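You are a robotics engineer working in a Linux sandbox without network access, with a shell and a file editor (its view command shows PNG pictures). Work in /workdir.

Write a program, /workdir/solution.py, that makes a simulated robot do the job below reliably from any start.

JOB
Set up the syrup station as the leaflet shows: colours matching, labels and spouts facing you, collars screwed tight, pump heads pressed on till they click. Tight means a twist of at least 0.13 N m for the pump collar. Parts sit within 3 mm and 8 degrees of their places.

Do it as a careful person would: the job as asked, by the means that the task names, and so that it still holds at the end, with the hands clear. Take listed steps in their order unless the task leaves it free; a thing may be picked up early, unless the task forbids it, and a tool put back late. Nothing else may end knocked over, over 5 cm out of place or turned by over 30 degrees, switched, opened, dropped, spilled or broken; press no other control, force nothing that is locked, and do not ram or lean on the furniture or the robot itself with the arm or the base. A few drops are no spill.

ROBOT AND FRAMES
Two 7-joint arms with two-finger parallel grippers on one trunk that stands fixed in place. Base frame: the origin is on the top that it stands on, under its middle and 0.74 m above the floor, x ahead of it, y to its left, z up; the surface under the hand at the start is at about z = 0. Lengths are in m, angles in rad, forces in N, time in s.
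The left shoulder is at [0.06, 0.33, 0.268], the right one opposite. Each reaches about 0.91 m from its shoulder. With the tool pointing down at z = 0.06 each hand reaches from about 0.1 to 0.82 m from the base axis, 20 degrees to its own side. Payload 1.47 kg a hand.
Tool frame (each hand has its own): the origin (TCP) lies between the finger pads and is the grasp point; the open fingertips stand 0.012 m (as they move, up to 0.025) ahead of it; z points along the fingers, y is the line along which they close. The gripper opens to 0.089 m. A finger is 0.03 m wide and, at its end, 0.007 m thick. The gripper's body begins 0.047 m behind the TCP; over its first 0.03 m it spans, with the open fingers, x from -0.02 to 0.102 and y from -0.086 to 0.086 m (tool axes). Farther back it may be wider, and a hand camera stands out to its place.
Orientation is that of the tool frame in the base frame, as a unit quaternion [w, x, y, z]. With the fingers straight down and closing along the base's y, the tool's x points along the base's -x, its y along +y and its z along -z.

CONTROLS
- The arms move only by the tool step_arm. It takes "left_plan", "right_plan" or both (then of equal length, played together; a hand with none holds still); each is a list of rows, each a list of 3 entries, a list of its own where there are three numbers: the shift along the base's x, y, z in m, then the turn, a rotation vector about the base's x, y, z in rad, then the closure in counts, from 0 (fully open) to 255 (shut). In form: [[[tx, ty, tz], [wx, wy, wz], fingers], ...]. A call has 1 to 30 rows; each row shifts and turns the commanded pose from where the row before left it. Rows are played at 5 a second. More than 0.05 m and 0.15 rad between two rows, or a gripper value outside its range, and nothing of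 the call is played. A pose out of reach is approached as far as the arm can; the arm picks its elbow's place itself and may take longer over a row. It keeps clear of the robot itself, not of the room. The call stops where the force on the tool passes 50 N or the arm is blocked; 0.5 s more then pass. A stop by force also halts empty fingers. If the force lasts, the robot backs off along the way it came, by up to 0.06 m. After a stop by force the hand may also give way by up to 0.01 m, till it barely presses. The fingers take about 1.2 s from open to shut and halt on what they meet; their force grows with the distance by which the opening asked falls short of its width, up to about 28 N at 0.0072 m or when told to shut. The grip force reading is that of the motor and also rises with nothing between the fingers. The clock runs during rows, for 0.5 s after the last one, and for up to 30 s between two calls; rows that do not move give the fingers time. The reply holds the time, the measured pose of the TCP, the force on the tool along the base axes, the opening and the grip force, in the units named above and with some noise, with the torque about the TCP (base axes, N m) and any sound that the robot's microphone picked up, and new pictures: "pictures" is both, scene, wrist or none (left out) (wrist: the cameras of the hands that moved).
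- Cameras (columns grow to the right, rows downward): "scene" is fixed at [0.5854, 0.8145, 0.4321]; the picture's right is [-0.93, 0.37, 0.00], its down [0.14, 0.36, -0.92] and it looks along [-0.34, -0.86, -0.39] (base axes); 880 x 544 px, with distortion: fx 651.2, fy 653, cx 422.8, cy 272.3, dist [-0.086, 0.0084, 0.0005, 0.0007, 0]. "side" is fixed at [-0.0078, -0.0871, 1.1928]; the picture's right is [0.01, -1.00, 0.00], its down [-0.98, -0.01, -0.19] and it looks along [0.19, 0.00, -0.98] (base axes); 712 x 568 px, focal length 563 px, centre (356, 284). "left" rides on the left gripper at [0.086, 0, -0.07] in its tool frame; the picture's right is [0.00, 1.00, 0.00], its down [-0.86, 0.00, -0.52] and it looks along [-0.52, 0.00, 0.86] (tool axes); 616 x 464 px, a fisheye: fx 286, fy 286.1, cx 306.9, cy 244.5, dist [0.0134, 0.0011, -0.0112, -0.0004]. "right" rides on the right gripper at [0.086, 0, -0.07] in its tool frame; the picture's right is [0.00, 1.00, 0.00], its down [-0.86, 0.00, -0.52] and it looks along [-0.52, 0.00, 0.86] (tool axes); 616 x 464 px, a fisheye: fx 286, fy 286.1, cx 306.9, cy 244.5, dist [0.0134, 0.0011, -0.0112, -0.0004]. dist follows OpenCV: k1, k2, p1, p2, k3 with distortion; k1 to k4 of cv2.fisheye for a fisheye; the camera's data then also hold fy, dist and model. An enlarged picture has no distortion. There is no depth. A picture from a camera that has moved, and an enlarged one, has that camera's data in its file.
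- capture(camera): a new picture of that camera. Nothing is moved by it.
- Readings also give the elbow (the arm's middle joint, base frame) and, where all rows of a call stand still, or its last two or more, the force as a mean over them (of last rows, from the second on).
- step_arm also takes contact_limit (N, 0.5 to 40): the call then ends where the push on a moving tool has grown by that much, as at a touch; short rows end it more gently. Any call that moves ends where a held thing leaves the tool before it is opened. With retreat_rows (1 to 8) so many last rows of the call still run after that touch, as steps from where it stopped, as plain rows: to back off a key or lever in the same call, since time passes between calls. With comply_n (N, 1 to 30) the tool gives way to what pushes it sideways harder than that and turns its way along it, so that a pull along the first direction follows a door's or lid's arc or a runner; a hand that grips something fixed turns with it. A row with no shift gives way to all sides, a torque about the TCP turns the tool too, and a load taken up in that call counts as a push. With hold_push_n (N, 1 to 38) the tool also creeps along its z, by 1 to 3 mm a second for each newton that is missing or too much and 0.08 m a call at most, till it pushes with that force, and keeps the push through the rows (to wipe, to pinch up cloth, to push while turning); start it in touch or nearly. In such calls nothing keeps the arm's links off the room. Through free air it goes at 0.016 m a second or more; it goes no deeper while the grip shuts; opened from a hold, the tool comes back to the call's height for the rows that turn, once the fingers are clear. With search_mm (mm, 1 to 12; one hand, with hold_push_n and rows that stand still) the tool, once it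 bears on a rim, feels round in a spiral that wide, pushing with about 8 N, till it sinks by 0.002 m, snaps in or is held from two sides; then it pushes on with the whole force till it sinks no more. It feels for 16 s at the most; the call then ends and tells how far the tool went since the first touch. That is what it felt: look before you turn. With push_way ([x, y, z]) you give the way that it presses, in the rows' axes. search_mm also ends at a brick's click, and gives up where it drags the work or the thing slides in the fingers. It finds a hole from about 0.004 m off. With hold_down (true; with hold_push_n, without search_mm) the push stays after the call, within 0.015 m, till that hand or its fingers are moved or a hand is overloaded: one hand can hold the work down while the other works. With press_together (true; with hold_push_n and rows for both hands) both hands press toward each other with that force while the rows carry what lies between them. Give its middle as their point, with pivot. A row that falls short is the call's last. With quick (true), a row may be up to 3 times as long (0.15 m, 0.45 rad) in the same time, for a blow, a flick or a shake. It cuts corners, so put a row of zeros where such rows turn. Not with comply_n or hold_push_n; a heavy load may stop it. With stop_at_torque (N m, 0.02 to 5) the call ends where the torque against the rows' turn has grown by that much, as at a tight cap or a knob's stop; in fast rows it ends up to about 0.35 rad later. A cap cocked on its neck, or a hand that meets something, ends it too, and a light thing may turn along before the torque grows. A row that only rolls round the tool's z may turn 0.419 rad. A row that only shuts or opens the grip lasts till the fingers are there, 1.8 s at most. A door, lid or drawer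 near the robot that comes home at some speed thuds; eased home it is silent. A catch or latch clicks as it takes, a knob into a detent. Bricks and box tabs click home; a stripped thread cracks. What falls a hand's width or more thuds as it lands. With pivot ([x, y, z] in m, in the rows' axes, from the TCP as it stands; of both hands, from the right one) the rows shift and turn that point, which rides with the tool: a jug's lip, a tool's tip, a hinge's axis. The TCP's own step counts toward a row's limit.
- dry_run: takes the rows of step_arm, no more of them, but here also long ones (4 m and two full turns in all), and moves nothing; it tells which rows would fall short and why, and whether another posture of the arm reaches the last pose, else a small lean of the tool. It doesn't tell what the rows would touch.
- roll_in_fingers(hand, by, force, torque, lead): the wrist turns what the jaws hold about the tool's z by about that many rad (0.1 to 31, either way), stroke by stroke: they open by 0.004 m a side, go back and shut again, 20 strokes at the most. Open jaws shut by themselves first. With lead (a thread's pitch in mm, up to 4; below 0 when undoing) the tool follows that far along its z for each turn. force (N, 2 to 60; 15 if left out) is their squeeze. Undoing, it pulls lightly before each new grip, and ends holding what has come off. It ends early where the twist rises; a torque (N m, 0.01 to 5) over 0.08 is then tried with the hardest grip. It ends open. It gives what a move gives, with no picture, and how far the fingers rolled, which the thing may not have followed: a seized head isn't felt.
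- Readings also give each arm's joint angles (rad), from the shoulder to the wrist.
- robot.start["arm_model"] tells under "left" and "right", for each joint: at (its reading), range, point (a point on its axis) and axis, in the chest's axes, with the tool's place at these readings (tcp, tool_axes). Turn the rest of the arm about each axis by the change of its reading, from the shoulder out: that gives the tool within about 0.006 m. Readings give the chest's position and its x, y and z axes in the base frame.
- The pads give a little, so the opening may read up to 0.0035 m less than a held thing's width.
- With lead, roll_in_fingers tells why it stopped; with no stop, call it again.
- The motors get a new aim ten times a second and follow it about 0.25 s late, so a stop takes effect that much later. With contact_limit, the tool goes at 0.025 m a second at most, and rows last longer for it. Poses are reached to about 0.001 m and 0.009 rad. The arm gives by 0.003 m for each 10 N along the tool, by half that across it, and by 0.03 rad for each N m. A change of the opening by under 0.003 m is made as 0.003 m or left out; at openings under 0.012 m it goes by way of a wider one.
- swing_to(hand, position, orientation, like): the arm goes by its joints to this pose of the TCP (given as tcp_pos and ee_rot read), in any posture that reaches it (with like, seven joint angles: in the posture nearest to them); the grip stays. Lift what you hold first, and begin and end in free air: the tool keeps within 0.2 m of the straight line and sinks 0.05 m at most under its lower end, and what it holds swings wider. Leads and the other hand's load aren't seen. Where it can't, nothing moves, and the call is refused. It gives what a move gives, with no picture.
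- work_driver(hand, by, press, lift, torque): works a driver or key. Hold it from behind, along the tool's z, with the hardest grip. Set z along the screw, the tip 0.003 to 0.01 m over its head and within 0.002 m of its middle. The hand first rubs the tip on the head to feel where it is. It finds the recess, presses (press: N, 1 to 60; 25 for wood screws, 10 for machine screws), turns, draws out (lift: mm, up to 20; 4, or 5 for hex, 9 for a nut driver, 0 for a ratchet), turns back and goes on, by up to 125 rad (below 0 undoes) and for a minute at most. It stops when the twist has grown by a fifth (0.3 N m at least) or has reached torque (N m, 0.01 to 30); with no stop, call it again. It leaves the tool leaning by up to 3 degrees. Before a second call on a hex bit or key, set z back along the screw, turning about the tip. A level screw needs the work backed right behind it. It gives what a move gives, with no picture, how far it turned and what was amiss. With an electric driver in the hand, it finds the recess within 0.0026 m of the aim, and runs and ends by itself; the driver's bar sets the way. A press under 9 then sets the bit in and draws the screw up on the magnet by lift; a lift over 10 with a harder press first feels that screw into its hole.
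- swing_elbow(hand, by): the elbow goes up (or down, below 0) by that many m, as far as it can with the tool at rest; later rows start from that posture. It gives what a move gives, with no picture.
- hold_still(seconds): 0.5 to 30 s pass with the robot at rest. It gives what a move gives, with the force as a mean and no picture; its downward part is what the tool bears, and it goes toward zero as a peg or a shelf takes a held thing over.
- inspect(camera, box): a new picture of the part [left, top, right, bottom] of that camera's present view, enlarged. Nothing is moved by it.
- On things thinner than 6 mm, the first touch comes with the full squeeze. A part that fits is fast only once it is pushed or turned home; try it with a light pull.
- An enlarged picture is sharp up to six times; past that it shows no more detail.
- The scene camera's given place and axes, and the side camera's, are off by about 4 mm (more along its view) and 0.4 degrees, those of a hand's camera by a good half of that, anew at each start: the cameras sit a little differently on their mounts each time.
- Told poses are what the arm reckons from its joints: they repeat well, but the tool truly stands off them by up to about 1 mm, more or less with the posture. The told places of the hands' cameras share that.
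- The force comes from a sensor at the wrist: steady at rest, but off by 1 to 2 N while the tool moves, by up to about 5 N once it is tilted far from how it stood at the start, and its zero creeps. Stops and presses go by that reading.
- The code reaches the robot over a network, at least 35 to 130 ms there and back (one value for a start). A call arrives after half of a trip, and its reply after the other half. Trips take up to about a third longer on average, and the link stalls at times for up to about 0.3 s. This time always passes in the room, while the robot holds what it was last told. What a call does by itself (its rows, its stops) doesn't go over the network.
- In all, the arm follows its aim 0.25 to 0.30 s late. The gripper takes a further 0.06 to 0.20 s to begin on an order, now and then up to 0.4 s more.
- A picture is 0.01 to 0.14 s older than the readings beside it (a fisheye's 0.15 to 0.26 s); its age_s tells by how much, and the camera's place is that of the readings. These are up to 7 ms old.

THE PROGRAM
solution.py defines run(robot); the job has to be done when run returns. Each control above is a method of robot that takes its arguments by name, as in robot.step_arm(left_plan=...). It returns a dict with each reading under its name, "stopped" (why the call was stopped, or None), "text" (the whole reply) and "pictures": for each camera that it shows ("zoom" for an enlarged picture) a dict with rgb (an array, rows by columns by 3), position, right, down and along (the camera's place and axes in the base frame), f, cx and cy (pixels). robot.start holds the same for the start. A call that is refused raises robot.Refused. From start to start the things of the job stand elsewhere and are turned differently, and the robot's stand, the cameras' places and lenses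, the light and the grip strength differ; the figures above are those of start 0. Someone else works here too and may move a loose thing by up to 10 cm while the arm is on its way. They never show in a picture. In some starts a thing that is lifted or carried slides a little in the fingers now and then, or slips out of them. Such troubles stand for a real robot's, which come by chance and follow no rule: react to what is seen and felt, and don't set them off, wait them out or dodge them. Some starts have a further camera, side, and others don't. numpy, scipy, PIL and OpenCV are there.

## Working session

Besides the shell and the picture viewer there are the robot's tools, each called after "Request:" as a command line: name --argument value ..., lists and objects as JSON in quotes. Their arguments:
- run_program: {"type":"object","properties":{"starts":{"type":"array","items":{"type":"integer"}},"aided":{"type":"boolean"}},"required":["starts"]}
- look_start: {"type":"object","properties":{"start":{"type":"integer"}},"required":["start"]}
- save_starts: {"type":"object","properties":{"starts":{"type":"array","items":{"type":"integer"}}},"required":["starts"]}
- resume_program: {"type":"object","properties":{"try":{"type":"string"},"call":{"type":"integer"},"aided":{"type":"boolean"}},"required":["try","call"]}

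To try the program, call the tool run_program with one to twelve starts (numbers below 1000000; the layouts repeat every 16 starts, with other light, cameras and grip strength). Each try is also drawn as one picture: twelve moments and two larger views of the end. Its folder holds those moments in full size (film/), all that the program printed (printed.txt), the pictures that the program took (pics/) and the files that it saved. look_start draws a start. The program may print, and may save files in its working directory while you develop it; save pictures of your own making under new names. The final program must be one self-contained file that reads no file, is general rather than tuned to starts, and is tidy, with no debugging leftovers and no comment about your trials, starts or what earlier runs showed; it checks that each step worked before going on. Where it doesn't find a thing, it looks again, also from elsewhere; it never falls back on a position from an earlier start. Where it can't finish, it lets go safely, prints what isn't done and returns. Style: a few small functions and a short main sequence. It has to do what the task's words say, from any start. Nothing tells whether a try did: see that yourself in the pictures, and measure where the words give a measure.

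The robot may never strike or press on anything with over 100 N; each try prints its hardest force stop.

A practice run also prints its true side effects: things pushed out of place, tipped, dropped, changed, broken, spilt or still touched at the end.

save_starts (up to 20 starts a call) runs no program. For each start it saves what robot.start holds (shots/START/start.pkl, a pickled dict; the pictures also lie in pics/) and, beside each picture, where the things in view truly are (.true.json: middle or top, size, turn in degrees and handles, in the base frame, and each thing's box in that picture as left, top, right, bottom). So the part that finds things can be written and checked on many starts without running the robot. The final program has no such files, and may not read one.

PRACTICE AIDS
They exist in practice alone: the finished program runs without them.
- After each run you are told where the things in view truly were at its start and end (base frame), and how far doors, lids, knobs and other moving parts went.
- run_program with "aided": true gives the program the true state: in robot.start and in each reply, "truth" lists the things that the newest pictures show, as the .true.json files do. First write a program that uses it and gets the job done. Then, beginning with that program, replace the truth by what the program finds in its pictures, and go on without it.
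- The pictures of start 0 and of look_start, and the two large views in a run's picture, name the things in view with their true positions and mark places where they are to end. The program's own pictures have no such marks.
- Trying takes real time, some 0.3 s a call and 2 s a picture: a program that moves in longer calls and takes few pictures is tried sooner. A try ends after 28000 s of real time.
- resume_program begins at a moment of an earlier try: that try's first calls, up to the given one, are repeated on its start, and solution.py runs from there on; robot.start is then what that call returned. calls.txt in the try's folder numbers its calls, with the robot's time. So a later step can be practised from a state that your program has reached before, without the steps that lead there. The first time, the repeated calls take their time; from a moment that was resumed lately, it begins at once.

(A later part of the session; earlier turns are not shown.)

```bash
cd /workdir && cat src/4_*.py src/5_*.py
```

```text
# ---------------------------------------------------------------- pictures

def camera_pose(picture):
    T = np.eye(4)
    T[:3] = np.array([picture[key] for key in ("right", "down", "along", "position")]).T
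    return T


class View:
    """A picture of a hand's camera, the camera's pose, and the solids that block its sight."""

    def __init__(self, picture, camera, blinds, mount=None):
        self.picture, self.camera, self.blinds = picture, camera, blinds
        self.mount = camera if mount is None else mount
        self.eye = camera[:3, 3]
        self.size = np.array(picture["rgb"].shape[1::-1])

    def project(self, points):
        lens, local = self.picture, (points - self.eye) @ self.camera[:3, :3]
        if lens.get("model") == "fisheye":
            reach = np.hypot(local[..., :1], local[..., 1:2]) + 1e-9
            angle = np.arctan2(reach, local[..., 2:])
            flat = local[..., :2] / reach * angle * np.polyval([*lens["dist"][::-1], 1], np.minimum(angle, 1.2) ** 2)
        else:
            flat = local[..., :2] / np.maximum(local[..., 2:], 1e-3)
        return flat * [lens["f"], lens.get("fy", lens["f"])] + [lens["cx"], lens["cy"]]

    def shows(self, points, others=()):
        """Which points lie inside the picture with nothing known in front of them."""
        pixels, rays = self.project(points), (points - self.eye) / norm(points - self.eye, axis=-1, keepdims=True)
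        seen = ((pixels > 3) & (pixels < self.size - 3)).all(-1) & (rays @ self.mount[:3, 2] > 0.52)
        for solid in [*self.blinds, *others]:
            centre = solid.frame[:3, 3] - self.eye
            near = seen & ((rays @ centre) ** 2 > centre @ centre - solid.half @ solid.half)
            if near.any():
                seen[near] = ~solid.hides(points[near], self.eye)
        return seen

    @cached_property
    def rgb(self):
        return cv2.GaussianBlur(self.picture["rgb"].astype(np.float32), (0, 0), 0.8)

    @cache
    def tone(self, name):
        """How much each pixel looks like this tone; 0.3 and more above the surroundings is a clear likeness."""
        red, green, blue = np.moveaxis(np.log(self.rgb + 8), 2, 0)
        warm, sallow = red - green - 0.18, green - blue - 0.19
        if name == "cool":
            return 2 * np.clip(blue - red, -0.6, 0)
        tones = {"red": warm - sallow, "green": np.minimum(-warm, sallow - warm), "yellow": sallow - 2 * np.abs(warm)}
        coloured = np.clip(np.max(list(tones.values()), 0) - 0.15, 0, 0.3)
        if name == "wood":
            return np.clip(2.5 * (warm + sallow), 0, 0.7) * (1 - coloured / 0.3)
        if name == "dark":
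            return -np.maximum(red, green) - 2 * coloured
        return 1.5 * blue - 0.5 * red if name == "white" else np.clip(tones[name] - 0.1, 0, 0.6)


def sample(image, pixels):
    return cv2.remap(image, (pixels - 0.5).astype(np.float32), None, cv2.INTER_LINEAR, borderMode=cv2.BORDER_REPLICATE)


def spots(view, thing, others):
    """Poses on the table at which the picture has this thing's tone and shape, with their contrast, the best first."""
    solids = SHAPES[thing.kind]
    size, height = norm(skin_of(thing.kind)[:, :2], axis=1).max(), skin_of(thing.kind)[:, 2].max()
    cell = np.clip(size / 20, 0.003, 0.01)
    square = lambda half: np.stack(np.meshgrid(*[cell * np.arange(-int(half / cell), int(half / cell) + 1)] * 2, 0), -1)[:, :, 0]
    table, patch = square(0.5) + view.eye * [1, 1, 0], square(size + 5 * cell)
    layers = {}
    for level in (0.1 * height, 0.8 * height):
        points = table + [0, 0, level]
        seen = view.shows(points, others) & (norm(table - view.eye, axis=2) < 0.66 + size)
        layers[level] = np.float32(np.dstack([seen * sample(view.tone(thing.tone), view.project(points)), seen]))
    yaws, contrasts = np.arange(0, 2 * np.pi / SYMMETRY.get(thing.kind, 1) - 0.1, 0.2), []
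    for yaw in yaws:
        gaps = {level: gap(apply(pose(z=level, yaw=-yaw), patch), solids) / cell for level in layers}
        means = []
        for low, high in ((-np.inf, 0.3), (1, 4)):
            kernels = {level: np.float32((low < gaps[level]) & (gaps[level] < high)) for level in layers}
            sums = sum(cv2.filter2D(layers[level], -1, kernels[level], borderType=cv2.BORDER_CONSTANT) for level in layers)
            shown = sums[..., 1] / sum(kernel.sum() for kernel in kernels.values())
            means.append((sums[..., 0] / (sums[..., 1] + 1e-3), shown))
        (inside, shown), (around, shown_around) = means
        contrasts.append((inside - around) * (shown > 0.6) * (shown_around > 0.35) * np.sqrt(np.abs(shown)))
    best, turn = np.max(contrasts, 0), np.argmax(contrasts, 0)
    peaks = np.argwhere((best == maximum_filter(best, int(size / cell) + 5)) & (best > 0.05))
    return sorted(((best[i, j], pose(*table[i, j], yaws[turn[i, j]])) for i, j in peaks), key=lambda spot: -spot[0])


def trace(polygon, eye, spacing):
    """Points round a closed polygon, evenly spaced as seen from the eye, and its direction at each."""
    sides, rays = np.roll(polygon, -1, 0) - polygon, polygon - eye
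    lengths = norm(np.cross(sides, rays), axis=1) / norm(rays, axis=1) + 1e-12
    stops = np.arange(spacing / 2, lengths.sum(), spacing)
    side = np.searchsorted(np.cumsum(lengths), stops)
    ways = sides[side] / lengths[side, None]
    return polygon[side] + ways * (stops - np.cumsum(lengths)[side] + lengths[side])[:, None], ways


def outline(view, kind, T, others):
    """Points on the lines that a thing at pose T shows, their pixels and normals, and how much each counts without the tone."""
    solids = [solid.moved(T) for solid in SHAPES[kind]]
    spacing = max(norm(solids[0].half) / 30, 0.001)
    flatten = lambda points: (local := (points - view.eye) @ view.camera[:3, :3])[:, :2] / np.maximum(local[:, 2:], 0.01)
    clouds = [solid.corners() for solid in solids[:OUTLINED[kind]]]
    hulls = [ConvexHull(flatten(cloud), qhull_options="QJ") for cloud in clouds]
    lines = []
    for cloud, hull in zip(clouds, hulls):
        points, ways = trace(cloud[hull.vertices], view.eye, spacing)
        free = view.shows(points, solids[OUTLINED[kind]:] if kind == "bottle" else ())
        for other in hulls:
            free &= other is hull or (np.c_[flatten(points), free] @ other.equations.T).max(1) > -1e-4
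        lines.append((points[free], ways[free], np.zeros(free.sum())))
    for rim in RIMS.get(kind, ()):
        points, ways = trace(rim.moved(T).ring(*rim.profile[-1])[::-1], view.eye, spacing)
        free = view.shows(points + 0.001 * (T @ rim.at)[:3, 2], solids)
        lines.append((points[free], ways[free], np.full(free.sum(), np.inf if hulls else 0.4)))
    points, ways, credit = (np.concatenate(column) for column in zip(*lines))
    seen = view.shows(points, others)
    pixels = view.project(points[seen])
    normals = (view.project((points + 1e-4 * ways)[seen]) - pixels)[:, ::-1] * [1, -1]
    return apply(inverse(T), points[seen]), pixels, normals / (norm(normals, axis=1, keepdims=True) + 1e-12), credit[seen]


def edge_strength(view, tone, pixels, normals, credit, span):
    """How clear an edge, with the tone on its inner side, lies at each half pixel across the outline."""
    probes = pixels[:, None] + np.arange(-span - 3, span + 3.1, 0.5)[:, None] * normals[:, None]
    rgb, tone = sample(view.rgb, probes), sample(view.tone(tone), probes)
    change = norm(rgb[:, 8:-4] - rgb[:, 4:-8], axis=2) / (norm(rgb[:, 8:-4] + rgb[:, 4:-8], axis=2) / 2 + 20)
    return np.sqrt(change) * np.clip(credit[:, None] + (tone[:, :-12] - tone[:, 12:]) / 0.25, 0, 1)


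def search(strength, slopes, scale):
    """The step that brings the most points onto edges, by rounds of ever closer random guesses."""
    random, middle = np.random.default_rng(0), strength.shape[1] // 2
    steps = np.zeros((1, len(slopes)))
    for size in np.geomspace(1, 0.04, 6):
        steps = random.choice(steps, 1500) + scale * size * random.normal(size=(1500, len(slopes)))
        blurred = gaussian_filter(np.clip(strength - 0.15, 0, 0.25), (0, 1 + size * middle / 12))
        score = blurred[np.arange(len(blurred)), np.clip(middle + 2 * steps @ slopes, 0, 2 * middle).round().astype(int)].mean(1)
        steps = steps[np.argsort(0.004 * (steps ** 2).sum(1) - score / (score.max() + 1e-9))[:30]]
    return steps[0]


def nearest_edges(strength):
    """The offset (pixels) of the edge that each point most likely belongs to, and how clear that edge is."""
    offsets, rows = (np.arange(strength.shape[1]) - strength.shape[1] // 2) / 2, np.arange(len(strength))
    peaks = (strength >= maximum_filter(strength, (1, 5))) * strength
    best = (peaks * np.exp(-(offsets / offsets[-1]) ** 2))[:, 1:-1].argmax(1) + 1
    before, at, after = (strength[rows, best + k] for k in (-1, 0, 1))
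    shift = np.clip((after - before) / (2 * at - before - after + 1e-6), -1, 1) / 4
    return offsets[best] + shift, np.clip((peaks[rows, best] - 0.15) / 0.15, 0, 1)


def fit(views, thing, start, freedom, others=(), pivot=None, slop=np.zeros(6)):
    """Moves a thing from its start pose till its outline lies on the pictures' edges.

    freedom is the scatter of its pose along and about the pivot's axes, slop that of the camera on its mount.
    Gives the pose, the share of its outline in view that was found, and the correction of the mount.
    """
    pivot = pose(*start[:3, 3]) if pivot is None else pivot
    scatter, state = np.r_[freedom, slop], np.zeros(12)
    near = max(1.0, 0.0007 * views[0].picture["f"] / norm(start[:3, 3] - views[0].eye))

    def posed(state, view):
        shift = view.mount @ inverse(nudge((state * scatter)[6:])) @ inverse(view.mount)
        return shift @ pivot @ nudge((state * scatter)[:6]) @ inverse(pivot) @ start

    def across(view):
        points, pixels, normals, credit = outline(view, thing.kind, posed(state, view), others)
        moved = np.array([view.project(apply(posed(state + 1e-3 * unit, view), points)) for unit in np.eye(12)])
        return pixels, normals, credit, ((moved - pixels) * normals).sum(2) / 1e-3

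    for scale, tolerance in ((1, 0), (0.25, 0), (0, 1.5 * near), (0, near), (0, 0.7 * near)):
        lines = [across(view) for view in views]
        slopes = np.hstack([line[3] for line in lines])
        if slopes.shape[1] < 12:
            return start, 0.0, np.eye(4)
        span = np.ceil(3 * scale * norm(slopes, axis=0).max() + 2 * tolerance + 1)
        strength = np.vstack([edge_strength(view, thing.tone, *line[:3], span) for view, line in zip(views, lines) if len(line[0])])
        if scale:
            state += search(strength, slopes, scale)
            continue
        (offsets, clear), step = nearest_edges(strength), np.zeros(12)
        for _ in range(4):
            weights = clear / (1 + ((offsets - step @ slopes) / tolerance) ** 2) ** 2 / tolerance ** 2 / 4
            step = np.linalg.solve(slopes * weights @ slopes.T + np.eye(12), slopes * weights @ offsets - state)
        state += step
    share = np.mean(clear * (np.abs(offsets - step @ slopes) < near))
    return pivot @ nudge((state * scatter)[:6]) @ inverse(pivot) @ start, share, nudge((state * scatter)[6:])


# ---------------------------------------------------------------- the room and the ways through it

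TABLE = block(2000, 2000, -200, 0)
WALLS = [Solid((430, -2000, 0), (900, 2000, 2000)), Solid((-1400, -2000, 0), (-900, 2000, 2000)),
         Solid((-2000, 870, 0), (900, 1400, 2000)), Solid((-2000, -1400, 0), (900, -870, 2000))]
WORK_AREA = Solid((-370, -600, -1000), (330, 600, 1000))
VIEW_HEIGHT = 0.36


class Scene:
    """What is known of the room: the two arms and the things of the job."""

    def __init__(self, robot):
        self.robot = robot
        self.arms = [Arm(robot, side) for side in SHOULDERS]
        self.rack, self.stand, self.leaflet = Thing("rack"), Thing("stand"), Thing("leaflet")
        pan = Thing("pan", self.rack, RECESS)
        grate = Thing("grate", pan, pose(z=0.004))
        bottles = [Thing("bottle", self.rack, pocket, colour) for pocket, colour in zip(POCKETS, COLOURS)]
        self.pumps = [Thing("pump", bottle, pose(z=0.122)) for bottle in bottles]
        collars = [Thing("collar", pump, pose(z=-0.005)) for pump in self.pumps]
        heads = [Thing("head", pump, pose(z=0.037), colour) for pump, colour in zip(self.pumps, COLOURS)]
        self.steps = [[pan], [grate], bottles, self.pumps, collars, heads]
        self.things = [self.rack, self.stand, self.leaflet, *bottles, grate, pan, *self.pumps, *heads, *collars]
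        self.active = min(self.arms, key=lambda arm: abs(arm.tool[1, 3]))
        self.tried, self.parked = [], {}

    def other(self, arm):
        return self.arms[arm is self.arms[0]]

    def holder(self, thing):
        return next((arm for arm in self.arms if arm.load is thing), None)

    def update(self, thing, T):
        """Notes where a thing is. What stands in it goes along."""
        shift = None if thing.pose is None else T @ inverse(thing.pose)
        thing.pose, thing.found = T, True
        for rider in self.things:
            if rider.base is thing and rider.placed:
                self.update(rider, shift @ rider.pose)
        if thing is self.rack and shift is None:
            self.parked = {self.other(arm): arm.body(berths(self, arm)[0]) for arm in self.arms}
        if thing is self.stand:
            for pump, holder in zip(self.pumps, HOLDERS):
                if shift is None or pump.found and not pump.placed and not self.holder(pump):
                    self.update(pump, T @ holder if shift is None else shift @ pump.pose)

    def solids(self, but=()):
        return [solid for thing in self.things if thing.found and thing not in but for solid in thing.solids()]

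    def cover(self, thing=None):
        """The solids that may hide a thing."""
        return [solid for solid in self.solids([thing]) if solid.frame[2, 3] > 0.006]

    def fixtures(self):
        """The table, the robot's trunk, and the bounds that the arms keep within: narrow ones till the rack is found."""
        frames = [pose(0.2, y) for y in (-0.25, 0.25)] if self.rack.pose is None else [self.rack.pose]
        return [TABLE, *BARRED, *MAST, *PLUGS, *(wall.moved(frame) for frame in frames for wall in WALLS)]

    def partner(self, arm):
        """The solids of the other arm as it stands."""
        return self.other(arm).body(self.other(arm).joints)

    def free_height(self):
        """The height above which nothing on the table is in the way, apart from the leaflet."""
        tops = [thing.skin()[:, 2].max() for thing in self.things if thing.placed]
        return max([0.14, *tops]) + 0.025


def outer_skin(arm):
    """Points on the hand and on what it holds, in the tool frame."""
    held = [apply(arm.grasp, skin_of(arm.load.kind))] if arm.load else []
    return np.vstack([hand_skin(round(arm.width, 3))] + held)


def waypoints(arm, goal, count=500):
    """Postures to pass through on the way to the goal: raised, drawn in and rolled by chance, with the load upright."""
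    random = np.random.default_rng(0)
    seeds = arm.joints + np.clip(random.uniform(-0.4, 1.4, (count, 1)), 0, 1) * (goal - arm.joints)
    seeds[::2, 6] = random.uniform(-2.6, 2.6, count // 2)
    tools = arm.forward(seeds)[0]
    if arm.load:
        lean = np.cross((tools @ arm.grasp)[:, :3, 2], (arm.forward(goal[None])[0][0] @ arm.grasp)[:3, 2])
        tools[:, :3, :3] = Rotation.from_rotvec(lean).as_matrix() @ tools[:, :3, :3]
    reach = tools[:, :2, 3] - SHOULDERS[arm.side]
    radius = 0.17 + 0.6 * random.random((count, 1)) ** 2
    tools[:, :2, 3] -= reach * np.maximum(0, 1 - radius / norm(reach, axis=1, keepdims=True))
    tools[:, 2, 3] = random.uniform(0.22, 0.64, count)
    joints, slack = arm.solve(tools, seeds)
    return joints[slack > 0.1]


def subdivide(start, end, step):
    return np.linspace(start, end, int(np.abs((end - start) * [1, 1, 1, 1, 1, 1, 0.4]).max() / step) + 2)[1:]


def free_postures(scene, arm, goal):
    """A test of which rows of joint angles keep clear of everything, as far as the ends of the way do, and spill nothing."""
    floor = block(2000, 2000, 0, 1000 * scene.free_height() - 25 if scene.leaflet.found else 270)
    obstacles, skin = [floor, *scene.fixtures(), *scene.solids([arm.load]), *scene.partner(arm)], outer_skin(arm)[::3]
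    here, there = arm.gaps(np.array([arm.joints, goal]), skin, obstacles)
    there[1:] = np.maximum(there[1:], 0.005)
    margins = np.minimum(np.minimum(here, there), 0.025) - 0.005
    upright = lambda joints: (arm.forward(joints)[0] @ arm.grasp)[:, 2, 2] > 0.93 if arm.load and arm.load.kind == "bottle" else True
    return lambda joints: (arm.gaps(joints, skin, obstacles) > margins).all(1) & upright(joints)


def routes(arm, goal, free):
    """Lists of joint angles that lead to the goal by free stretches, the shortest first."""
    def passable(start, end):
        samples = subdivide(start, end, 0.04)
        return all(free(part).all() for part in (samples[::-8], samples))

    if not free(goal[None]).all():
        return
    if passable(arm.joints, goal):
        yield [arm.joints, goal]
    stops = waypoints(arm, goal)
    stops = np.vstack([arm.joints, goal, stops[free(stops)]])
    lengths = norm((stops[:, None] - stops) * [3, 3, 1, 3, 1, 1, 1], axis=2) ** 1.3 + 4
    lengths[0, 1] = np.inf
    known = cache(lambda a, b: passable(stops[a], stops[b]))
    for _ in range(600):
        before, way = dijkstra(lengths, indices=0, return_predecessors=True)[1], [1]
        if before[1] < 0:
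            return
        while way[0]:
            way.insert(0, before[way[0]])
        if not (blocked := [edge for edge in pairwise(way) if not known(*edge)]):
            yield stops[way]
        for a, b in blocked or pairwise(way):
            lengths[a, b] = lengths[b, a] = np.inf
            lengths[a] += 0.3
            lengths[:, b] += 0.3


def travel(scene, arm, goal):
    """Takes the arm through free air to these joint angles. Tells whether it found a way."""
    for refusals in range(3):
        way = next(islice(routes(arm, goal, free_postures(scene, arm, goal)), refusals, None), None)
        if way is None:
            break
        with suppress(scene.robot.Refused):
            for joints in np.vstack([subdivide(start, end, 1.3) for start, end in pairwise(way)]):
                arm.swing(joints)
            return True
    return False


def berths(scene, arm):
    """Joint angles that hold the hand high and out of the way, the furthest turned aside first."""
    postures = np.array([[-angle, 0.2, 0, 0.75, 0, 2.2, roll] for angle in np.radians([165, 130, 90, 60, 30, 0, -30])
                         for roll in sorted((1.9, -1.9), key=lambda roll: abs(roll - arm.joints[6]))])
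    return postures[arm.gaps(postures, hand_skin(OPEN)[::5], scene.fixtures()).min(1) > 0.025]


def park(scene, arm):
    if not any(norm(joints - arm.joints) < 0.3 or travel(scene, arm, joints) for joints in berths(scene, arm)):
        raise Failed(f"the {arm.side} arm can't make room")


def take_turn(scene, arm, joints):
    """Parks the other arm and takes this one to these joint angles. Tells whether it found a way."""
    park(scene, scene.other(arm))
    scene.active = arm
    return travel(scene, arm, joints)
```

```bash
cd /workdir && cat src/6_*.py src/7_*.py
```

```text
# ---------------------------------------------------------------- finding things

FLAT = np.array([0.008, 0.008, 0, 0, 0, 0.08])
# Ways in which a part may sit between the jaws: its tilt, its scatter, and how much better it has to suit the picture.
SLIDES = [(0, [0.0015, 0.0007, 0.001, 0.003, 0.006, 0.005], 0), (0, [0.004, 0.0007, 0.005, 0.003, 0.006, 0.005], 0.05)] + [
    (tilt, [0.004, 0.0007, 0.005, 0.01, 0.08, 0.015], 0.1 + 0.1 * abs(tilt)) for tilt in (0, 0.25, -0.25, 0.5, -0.5)]
MOUNT_SLOP = np.array([0.002, 0.002, 0.004, 0.005, 0.005, 0.005])
SURE = {"pan": 0.6, "grate": 0.62, "bottle": 0.45, "collar": 0.66, "head": 0.6}
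PALM = Solid((-29, -54, -150), (25, 54, -47))
FACES = [0, np.pi / 2, np.pi, -np.pi / 2]
LABEL = np.array([[(-0.0285, y, z) for y in np.linspace(-0.015, 0.015, 11)] for z in np.arange(0.02, 0.09, 0.001)])
CELLS = np.array(list(product(np.arange(-0.14, 0.8, 0.04), np.arange(-0.86, 0.87, 0.04), [0.02])))


def photograph(scene, arm):
    arm.settle()
    picture = scene.robot.capture(camera=arm.side)["pictures"][arm.side]
    hand = [solid.grown(1.5) for solid in hand_solids(arm.width)[:7]] + [PALM]
    blinds = [solid.moved(arm.tool) for solid in hand] + arm.links(arm.joints)[:-7] + scene.partner(arm)
    return View(picture, camera_pose(picture) @ arm.mount_error, MAST + COLUMNS + blinds)


def enlarge(scene, arm, view, thing, T):
    """The part of the view round a thing at pose T, enlarged where that helps."""
    pixels = np.clip(view.project(apply(T, skin_of(thing.kind))), 0, view.size)
    middle, half = (pixels.min(0) + pixels.max(0)) / 2, max(0.55 * np.ptp(pixels, axis=0).max() + 14, 45)
    if half > 190:
        return view
    box = np.clip(np.r_[middle - half, middle + half], 0, np.tile(view.size, 2)).astype(int)
    picture = scene.robot.inspect(camera=arm.side, box=box.tolist())["pictures"]["zoom"]
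    return View(picture, view.camera @ inverse(camera_pose(view.picture)) @ camera_pose(picture), view.blinds, view.camera)


def rests(scene, thing, T):
    """The ways in which a thing may be resting near the pose T: either way round, or either way up."""
    if thing.placed or thing.kind in ("pump", "leaflet") or thing.is_seat(T):
        return [T]
    board = scene.stand.solids()[:1] if thing.kind in ("collar", "head") else []
    flat = pose(*T[:2, 3], 0.01 if board and gap(T[:3, 3] * [1, 1, 0], board) < 0.003 else 0, heading(T))
    if thing.base is None:
        return [flat, flat @ pose(yaw=np.pi)]
    return [flat, flat @ pose(z=0.027, roll=np.pi)] if thing.kind == "head" else [flat]


def match(scene, view, thing, T, freedom=FLAT):
    """The pose near T at which a resting thing suits the picture best, and the share of its outline found there."""
    fits = [fit([view], thing, start, freedom, scene.cover(thing))[:2] for start in rests(scene, thing, T)]
    return max(fits, key=lambda result: result[1])


def locate(scene, arm, view, thing, T, freedom=FLAT):
    """Measures a thing near the pose T in an enlarged picture. Tells whether it is there."""
    T, share = match(scene, enlarge(scene, arm, view, thing, T), thing, T, freedom)
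    if there := share > SURE.get(thing.kind, 0.5) * (0.8 if thing.found else 1):
        scene.update(thing, T)
    return there


def guesses(scene, view, thing):
    """Poses that are worth a closer look for a missing thing."""
    if thing is scene.leaflet:
        wide = np.array([0.03, 0.04, 0, 0, 0, 0.1])
        return [match(scene, view, thing, scene.rack.pose @ pose(0.29, y), wide)[0] for y in (0, -0.09, 0.09)]
    seat = [thing.goal()] if thing.setbacks and thing.base.found else []
    if thing.kind == "pump":
        return seat + [scene.stand.pose @ holder for holder in HOLDERS if scene.stand.found]
    poses = [T for _, T in spots(view, thing, scene.cover(thing))]
    return seat + [T for T in poses if thing is scene.rack or gap(T[:3, 3], [WORK_AREA.moved(scene.rack.pose)]) < 0][:4]


def readable(scene, view, bottle):
    """The turns of those faces of a bottle, not yet ruled out, that the view shows well."""
    faces = {turn: bottle.pose @ pose(yaw=turn) for turn in bottle.faces}
    return [turn for turn, face in faces.items()
            if -(ray := view.eye - apply(face, LABEL[40])[5]) @ face[:3, 0] > 0.27 * norm(ray)
            and view.shows(apply(face, LABEL[15::10, ::2]), scene.cover(bottle)).mean() > 0.85]


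def label_contrast(view, face):
    """How much whiter the label's two bands are on a bottle's face than the colour below and between them."""
    rows = np.median(sample(view.tone("white"), view.project(apply(face, LABEL))), axis=1)
    return max(min(np.median(rows[k + 10:k + 24]), np.median(rows[k + 43:k + 54]))
               - max(rows[k:k + 5].mean(), np.median(rows[k + 28:k + 39])) for k in range(16))


def read_label(scene, arm, view, bottle):
    """Rules out the faces that show no label. Once its face is known, the bottle's frame is turned to it."""
    shown = readable(scene, view, bottle)
    view = enlarge(scene, arm, view, bottle, bottle.pose) if shown else view
    contrasts = {turn: label_contrast(view, bottle.pose @ pose(yaw=turn)) for turn in shown}
    if max(contrasts.values(), default=0) > 0.25:
        bottle.faces = [max(contrasts, key=contrasts.get)]
    bottle.faces = [turn for turn in bottle.faces if contrasts.get(turn, 1) > 0.12]
    bottle.found = bool(bottle.faces)
    if len(bottle.faces) == 1:
        bottle.pose = bottle.pose @ pose(yaw=bottle.faces.pop())


def scan(scene, arm, view, things):
    """Searches one picture for those of the things that are missing, and for the bottles' labels."""
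    for thing in things:
        for guess in guesses(scene, view, thing) if not thing.found and (scene.rack.found or thing is scene.rack) else ():
            T, share = match(scene, view, thing, guess)
            skin, cover = apply(T, skin_of(thing.kind)), scene.cover(thing)
            free = thing.kind == "pump" or thing.is_seat(T) or gap(skin, MAST + cover).min() > -0.004
            if share > 0.4 and free and view.shows(skin, cover).mean() > 0.5 and locate(scene, arm, view, thing, T):
                thing.faces, thing.placed = FACES[:4 * (thing.kind == "bottle")], thing.is_seat(thing.pose)
                break
        if thing.found and thing.faces:
            read_label(scene, arm, view, thing)


@cache
def viewpoints(arm):
    """Joint angles from which this hand can look over the table, and the views that it would have."""
    tools = np.array([downward(x, y, VIEW_HEIGHT, yaw) for x, y, yaw in product(
        np.arange(-0.1, 0.6, 0.12), np.arange(-0.66, 0.67, 0.12), np.arange(8) * np.pi / 4)])
    joints, slack = arm.solve(tools, arm.posture(tools, 0))
    blinds = [MAST + COLUMNS + [solid.moved(tool) for solid in hand_solids(OPEN)[:-2]] + arm.links(angles)[:-7]
              for tool, angles in zip(tools[slack > 0.25], joints[slack > 0.25])]
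    return joints[slack > 0.25], [View(arm.lens, tool @ arm.mount, blind) for tool, blind in zip(tools[slack > 0.25], blinds)]


def choose_view(scene, arms, worth):
    """Takes one of the arms to the viewpoint whose view is worth most."""
    options = []
    for arm in arms:
        joints, views = viewpoints(arm)
        room = arm.gaps(joints, outer_skin(arm)[::5], scene.fixtures() + scene.solids([arm.load]) + scene.parked.get(arm, [])).min(1)
        options += [(worth(view) * (1 if arm is scene.active else 0.7), arm, angles)
                    for angles, view, free in zip(joints, views, room > 0.04) if free]
    options.sort(key=lambda option: -option[0])
    if not any(take_turn(scene, arm, angles) for _, arm, angles in options[:12]):
        raise Failed("there is no way to a place to look from")


def sought(scene, things):
    """How much each cell of the table is worth looking at for these things: most where they were last seen."""
    weights = np.zeros(len(CELLS))
    area = WORK_AREA.moved(scene.rack.pose) if scene.rack.found else block(200, 400, -1000, 1000, at=pose(0.3))
    for thing in things:
        if not thing.found:
            near = scene.rack.pose @ pose(0.29) if thing is scene.leaflet and scene.rack.found else thing.pose
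            weights += 0.002 + (0 if near is None else 0.02 * (norm(CELLS[:, :2] - near[:2, 3], axis=1) < 0.15))
    return weights * (area.distance(CELLS) < 0)


def find(scene, things):
    """Looks from one place after another till the things are found and the bottles' labels known."""
    interest = np.ones(len(CELLS))
    for _ in range(16):
        if all(thing.found and not thing.faces for thing in things):
            return
        view = photograph(scene, scene.active)
        scan(scene, scene.active, view, things)
        cover, bottles = scene.cover(), [thing for thing in things if thing.found and thing.faces]
        covered = lambda view: view.shows(CELLS, cover) * np.clip(3.5 - 5 * norm(CELLS - view.eye, axis=1), 0, 1)
        interest *= 1 - 0.85 * covered(view)
        weights = interest * sought(scene, things)
        if bottles or weights.any():
            choose_view(scene, scene.arms, lambda view: covered(view) @ weights + sum(
                len(readable(scene, view, bottle)) / len(bottle.faces) * (0.8 - norm(bottle.pose[:3, 3] - view.eye))
                for bottle in bottles))
    missing = [str(thing) for thing in things if not thing.found or thing.faces]
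    for thing in things:  # one thing may have been taken for another
        thing.found &= thing.placed or thing.base is None or bool(scene.holder(thing))
    raise Failed("not found: " + ", ".join(missing))


def calibrate(scene, arm):
    """Measures how a hand's camera sits on its mount, from pictures of the rack taken from three sides."""
    rack, views = scene.rack, []
    for count in range(6):
        choose_view(scene, [arm], lambda view: 3 + view.shows(rack.skin()[::9]).mean() - norm(view.eye - rack.pose[:3, 3]) - sum(
            0.5 * max(view.mount[:3, 0] @ earlier.mount[:3, 0] + 0.3, 0) for earlier in views))
        wide = photograph(scene, arm)
        views.append(enlarge(scene, arm, wide, rack, rack.pose))
        scan(scene, arm, wide, [scene.leaflet, scene.stand])
        T, share, error = fit(views[-3:], rack, rack.pose, FLAT, scene.cover(rack), slop=MOUNT_SLOP)
        if count >= 2 and share > 0.6:
            arm.mount_error = error
            return scene.update(rack, T)
    raise Failed(f"the {arm.side} camera can't be set by the rack")


def review(scene, arm, view):
    """Checks that the loose things round the hand are still where they were."""
    for thing in scene.things:
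        loose = thing.found and not thing.placed and thing is not arm.load and thing.kind not in ("pump", "leaflet")
        if loose and norm(thing.skin()[:, :2] - arm.tool[:2, 3], axis=1).min() < 0.15:
            if view.shows(thing.skin(), scene.cover(thing)).mean() > 0.6:
                thing.found = (fit([view], thing, thing.pose, FLAT / 3, scene.cover(thing))[1] > 0.5
                               or locate(scene, arm, view, thing, thing.pose))
    if missing := [str(thing) for thing in scene.things if not thing.found]:
        raise Failed("no longer in its place: " + ", ".join(missing))


def measure_load(scene, arm, view):
    """Measures how the held part sits between the jaws."""
    thing, pads = arm.load, arm.tool @ pose(z=fingertip(arm.width) - 0.006)
    view, best, best_share = enlarge(scene, arm, view, thing, thing.pose), None, 0.35
    for tilt, scatter, handicap in SLIDES:
        if best_share + handicap < 1:
            scatter = np.multiply(scatter, [1, 1, 1, 1, 1, 8 if thing.kind == "head" else 1])
            start = pads @ pose(pitch=tilt) @ inverse(pads) @ thing.pose
            T, share, _ = fit([view], thing, start, scatter, scene.cover(thing), pads)
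            if share - handicap > best_share:
                best, best_share = T, share - handicap
    if best is None:
        raise Failed(f"the {thing} can't be made out between the jaws")
    thing.pose, arm.grasp = best, inverse(arm.tool) @ best


# ---------------------------------------------------------------- choosing an arm, a grip and a way down

Hold = namedtuple("Hold", "width opening release tips places yaws")
ALL_ROUND = range(0, 360, 30)
ALONG = (-0.018, -0.045, -0.075, 0.03, 0.07)  # behind a long part's middle, the camera has its near end in view
HOLDS = {
    "pan": Hold(0.003, 0.024, 0.016, 0.008, list(product(ALONG, (-0.0245, 0.0245))), (90, 270)),
    "grate": Hold(0.044, 0.062, 0.048, 0.015, list(product(ALONG, [0])), (90, 270)),
    "bottle": Hold(0.056, 0.078, 0.064, 0.066, [(0, 0)], (0, 90, 180, 270)),
    "pump": Hold(0.018, 0.036, 0.028, 0.006, [(0, 0)], ALL_ROUND),
    "collar": Hold(0.0355, 0.054, 0.045, 0.0035, [(0, 0)], ALL_ROUND),
    "head": Hold(0.028, 0.046, 0.038, 0.014, [(0, 0)], (0, 180, 20, 160, 200, 340)),
}
BY_SOCKET = Hold(0.015, 0.034, 0.03, 0.0175, [(0, 0)], ALL_ROUND)
ON_TOP = Hold(0, 0, 0, 0.031, [(0, 0)], ALL_ROUND)
UPSIDE_DOWN = pose(z=0.027, roll=np.pi)
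ENTRY = {"pan": 0.006, "grate": 0.012, "bottle": 0.032, "pump": 0.088, "collar": 0.044, "head": 0.002}
PITCHES = (0, 0.25, -0.25, 0.5, -0.5, 0.7, -0.7)
SHIFTS = np.array([(0, 0, 0)] + [(reach * np.cos(angle), reach * np.sin(angle), 0)
                                 for reach in (0.05, 0.11) for angle in np.arange(8) * np.pi / 4])
SWIVELS = np.array([0, 0.5, -0.5, 1, -1])
DETOUR = 4  # the cost of setting a part down on its way

Way = namedtuple("Way", "cost arm at grip depth hover joints")
NO_WAY = Way(np.inf, *[None] * 6)


def cheapest(ways):
    return min(ways, key=lambda way: way.cost, default=NO_WAY)


def grips(hold, pitches=PITCHES, frame=np.eye(4)):
    """Tool poses for a hold in the part's frame, each with its cost, the plainest first."""
    options = []
    for pitch, (ahead, aside), yaw in product(pitches, hold.places, np.radians(hold.yaws)):
        pads = pose(yaw=yaw) @ downward(ahead, aside, hold.tips + 0.008 * np.cos(pitch) + 0.015 * abs(np.sin(pitch)), 0, pitch)
        options.append((2.5 * abs(pitch) + 12 * abs(ahead) + (ahead > 0), frame @ pads @ pose(z=0.008 - fingertip(hold.width))))
    return sorted(options, key=lambda option: option[0])


def approach(scene, arm, thing, at, grip, widths, depth):
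    """The best way down to a grip on a thing at a pose: from free air to depth above it, then straight down."""
    tool, part = at @ grip, apply(at, skin_of(thing.kind))
    if norm(tool[:2, 3] - SHOULDERS[arm.side]) > 0.88:
        return NO_WAY
    nest = [] if misfit(at, thing.goal(), 0.02, np.pi) else thing.bases()
    hand = np.vstack([hand_skin(width) for width in widths])
    strangers = scene.fixtures() + scene.parked[arm] + scene.solids([thing, *nest])
    obstacles = strangers + [solid for base in nest for solid in base.solids()]
    own = [solid.moved(at) for solid in SHAPES[thing.kind]]
    if gaps(apply(tool, hand)[None], obstacles).min() < 0.002:
        return NO_WAY
    if arm.load is not thing and gap(apply(tool, hand_skin(max(widths))), own).min() < 0.001:
        return NO_WAY

    sag = 0.04 if thing.kind in ("pan", "grate") else 0
    lift = max(scene.free_height() + sag - min(part[:, 2].min(), tool[2, 3] - 0.025), depth)
    paths = np.tile(tool, (len(SHIFTS), 5, 1, 1))
    paths[..., :3, 3] += np.array([1, 0.67, 0.33, 0, 0])[:, None] * (SHIFTS[:, None] + [0, 0, lift - depth])
    paths[:, :4, 2, 3] += depth
    seeds = np.vstack([arm.posture(paths[:, 0], swivel) for swivel in SWIVELS])
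    hovers, slack = arm.solve(np.tile(paths[:, 0], (len(SWIVELS), 1, 1)), seeds)
    lows, low_slack = arm.solve(np.tile(tool, (len(SWIVELS), 1, 1)), hovers[::len(SHIFTS)])
    lows, slack = lows.repeat(len(SHIFTS), 0), np.minimum(slack, low_slack.repeat(len(SHIFTS)))
    repeats = sum(np.exp(-norm((tool - T)[:3] * [0.5, 0.5, 0.5, 12]) ** 2) for used, T in scene.tried if used is arm)
    costs = (3 * np.maximum(0.5 - slack, 0) + 0.08 * np.abs(lows[:, 6]) + 0.5 * np.abs(hovers[:, 2])
             + 5 * np.tile(norm(SHIFTS, axis=1), len(SWIVELS)) + 1.5 * repeats)
    costs[(slack < 0.05) | (np.abs(hovers - lows).max(1) > 1.5)] = np.inf

    bearing = gaps(part[None], obstacles)[0] < 0.003
    bearing[0] = bearing[len(strangers):] = True
    best = NO_WAY
    for index in np.argsort(costs)[:30]:
        if costs[index] >= best.cost:
            break
        path = paths[index % len(SHIFTS)]
        room = np.minimum(gaps(apply(path, hand), obstacles), arm.link_gaps(np.linspace(hovers[index], lows[index], 5), obstacles))
        carried = gaps(apply(path[:4] @ inverse(tool), part), obstacles).min(0)
        carried[1:1 + len(BARRED)] += 0.02  # a part may come nearer to a column than a hand
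        carried[len(strangers):] += 0.02 * thing.placed
        room = np.minimum(room.min(0), carried)
        cost = costs[index] + 2 * norm(np.maximum(1 - room[~bearing] / 0.02, 0) ** 2)
        if room.min() > 0.002 and cost < best.cost:
            best = Way(cost, arm, at, grip, depth, path[0], hovers[index])
    return best


def way_in(scene, arm, thing, grip, seat):
    """The best way to bring a part to a seat, with this grip on it."""
    hold, depth = HOLDS[thing.kind], 0.025 + (ENTRY[thing.kind] if seat[2, 3] > 0.001 else 0)
    seat = raised(seat, 0.0045) if thing.kind == "grate" and seat[2, 3] > 0.001 else seat
    return cheapest(approach(scene, arm, thing, seat @ turn, grip, (hold.width, hold.release), depth) for turn in turns(thing.kind))


def way_to_pick(scene, thing, at):
    """The best way to pick a part up from a pose, counting what it then costs to bring it to its place."""
    upright, best, onward = at[2, 2] > 0, NO_WAY, {}
    hold, depth = HOLDS[thing.kind] if upright else BY_SOCKET, 0.1 if thing.kind == "pump" else 0.035
    for (cost, grip), arm in product(grips(hold, frame=np.eye(4) if upright else UPSIDE_DOWN), scene.arms):
        if cost >= best.cost:
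            break
        way = approach(scene, arm, thing, at, grip, (hold.width, hold.opening), depth)
        cost += way.cost + (0 if arm is scene.active else 0.2)
        if cost < best.cost and upright:
            key = arm, min(tuple((turn @ grip).round(3).flat) for turn in turns(thing.kind))
            onward[key] = onward.get(key) or min(way_in(scene, arm, thing, grip, thing.goal()).cost, np.inf)
            cost += onward[key] if onward[key] < np.inf else DETOUR + 10 * (thing.kind == "pump")
        best = cheapest([best, way._replace(cost=cost)])
    return best


def way_to_work(scene, thing, hold):
    """The best way to come straight down on a part that is in its place."""
    return cheapest(approach(scene, arm, thing, thing.pose, grip, (hold.width, hold.opening), 0.03)
                    for (_, grip), arm in product(grips(hold, [0]), scene.arms))


def way_to_set_down(scene, arm):
    """A way to put the held part down where it can be taken with a better grip: a pump in the stand, others on the table."""
    thing, area = arm.load, WORK_AREA.moved(scene.rack.pose)
    places = [pose(x, y, 0, yaw) for x, y, _ in sorted(CELLS[::3], key=lambda cell: np.hypot(cell[0] - 0.25, cell[1]))
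              for yaw in np.arange(0, 2 * np.pi / len(turns(thing.kind)), np.pi / 2)]
    others = TRUNK + scene.solids([thing])
    if thing.kind == "pump":
        places, others = [scene.stand.pose @ holder for holder in HOLDERS], scene.solids([thing, scene.stand])
    free = (at for at in places if gap(part := apply(at, skin_of(thing.kind)), others).min() > 0.035 > area.distance(part).max() + 0.08)
    ways = (way_in(scene, arm, thing, inverse(arm.grasp), at) for at in islice(free, 120))
    best = NO_WAY
    for way in islice((way for way in ways if way.cost < np.inf), 8):
        best = cheapest([best, way._replace(cost=way.cost + min(way_to_pick(scene, thing, way.at).cost, 10))])
        if best.cost < 3:
            break
    return best


def any_posture(scene, arm, tool):
    """The easiest joint angles that hold the tool at a pose in free air, and their cost."""
    seeds = arm.posture(np.tile(tool, (60, 1, 1)), 0)
    seeds[:, 4:] = np.random.default_rng(0).uniform([-2.5, 0.3, -3], [2.5, 2.5, 3], (60, 3))
    joints, slack = arm.solve(np.tile(tool, (60, 1, 1)), seeds)
    room = arm.gaps(joints, hand_skin(OPEN)[::3], scene.fixtures() + scene.solids([arm.load])).min(1)
    costs = np.where((slack > 0.3) & (room > 0.03), norm(joints[:, [1, 4, 6]], axis=1), np.inf)
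    return joints[costs.argmin()], costs.min()


def meeting(scene, giver):
    """Joint angles at which the hands face each other, level and 0.08 m short of passing the held part."""
    taker, options = scene.other(giver), []
    grip = grips(HOLDS[giver.load.kind], [0])[0][1] @ pose(z=-0.08)
    for x, turn in product((0.26, 0.34), FACES):
        at = pose(x, 0, 0.4, roll=np.copysign(np.pi / 2, SHOULDERS[giver.side][1])) @ pose(yaw=turn)
        (give, cost), (take, more) = any_posture(scene, giver, at @ inverse(giver.grasp)), any_posture(scene, taker, at @ grip)
        options.append((cost + more, give, take))
    cost, give, take = min(options, key=lambda option: option[0])
    if cost == np.inf:
        raise Failed(f"there is no room to turn the {giver.load} over")
    return give, take
```

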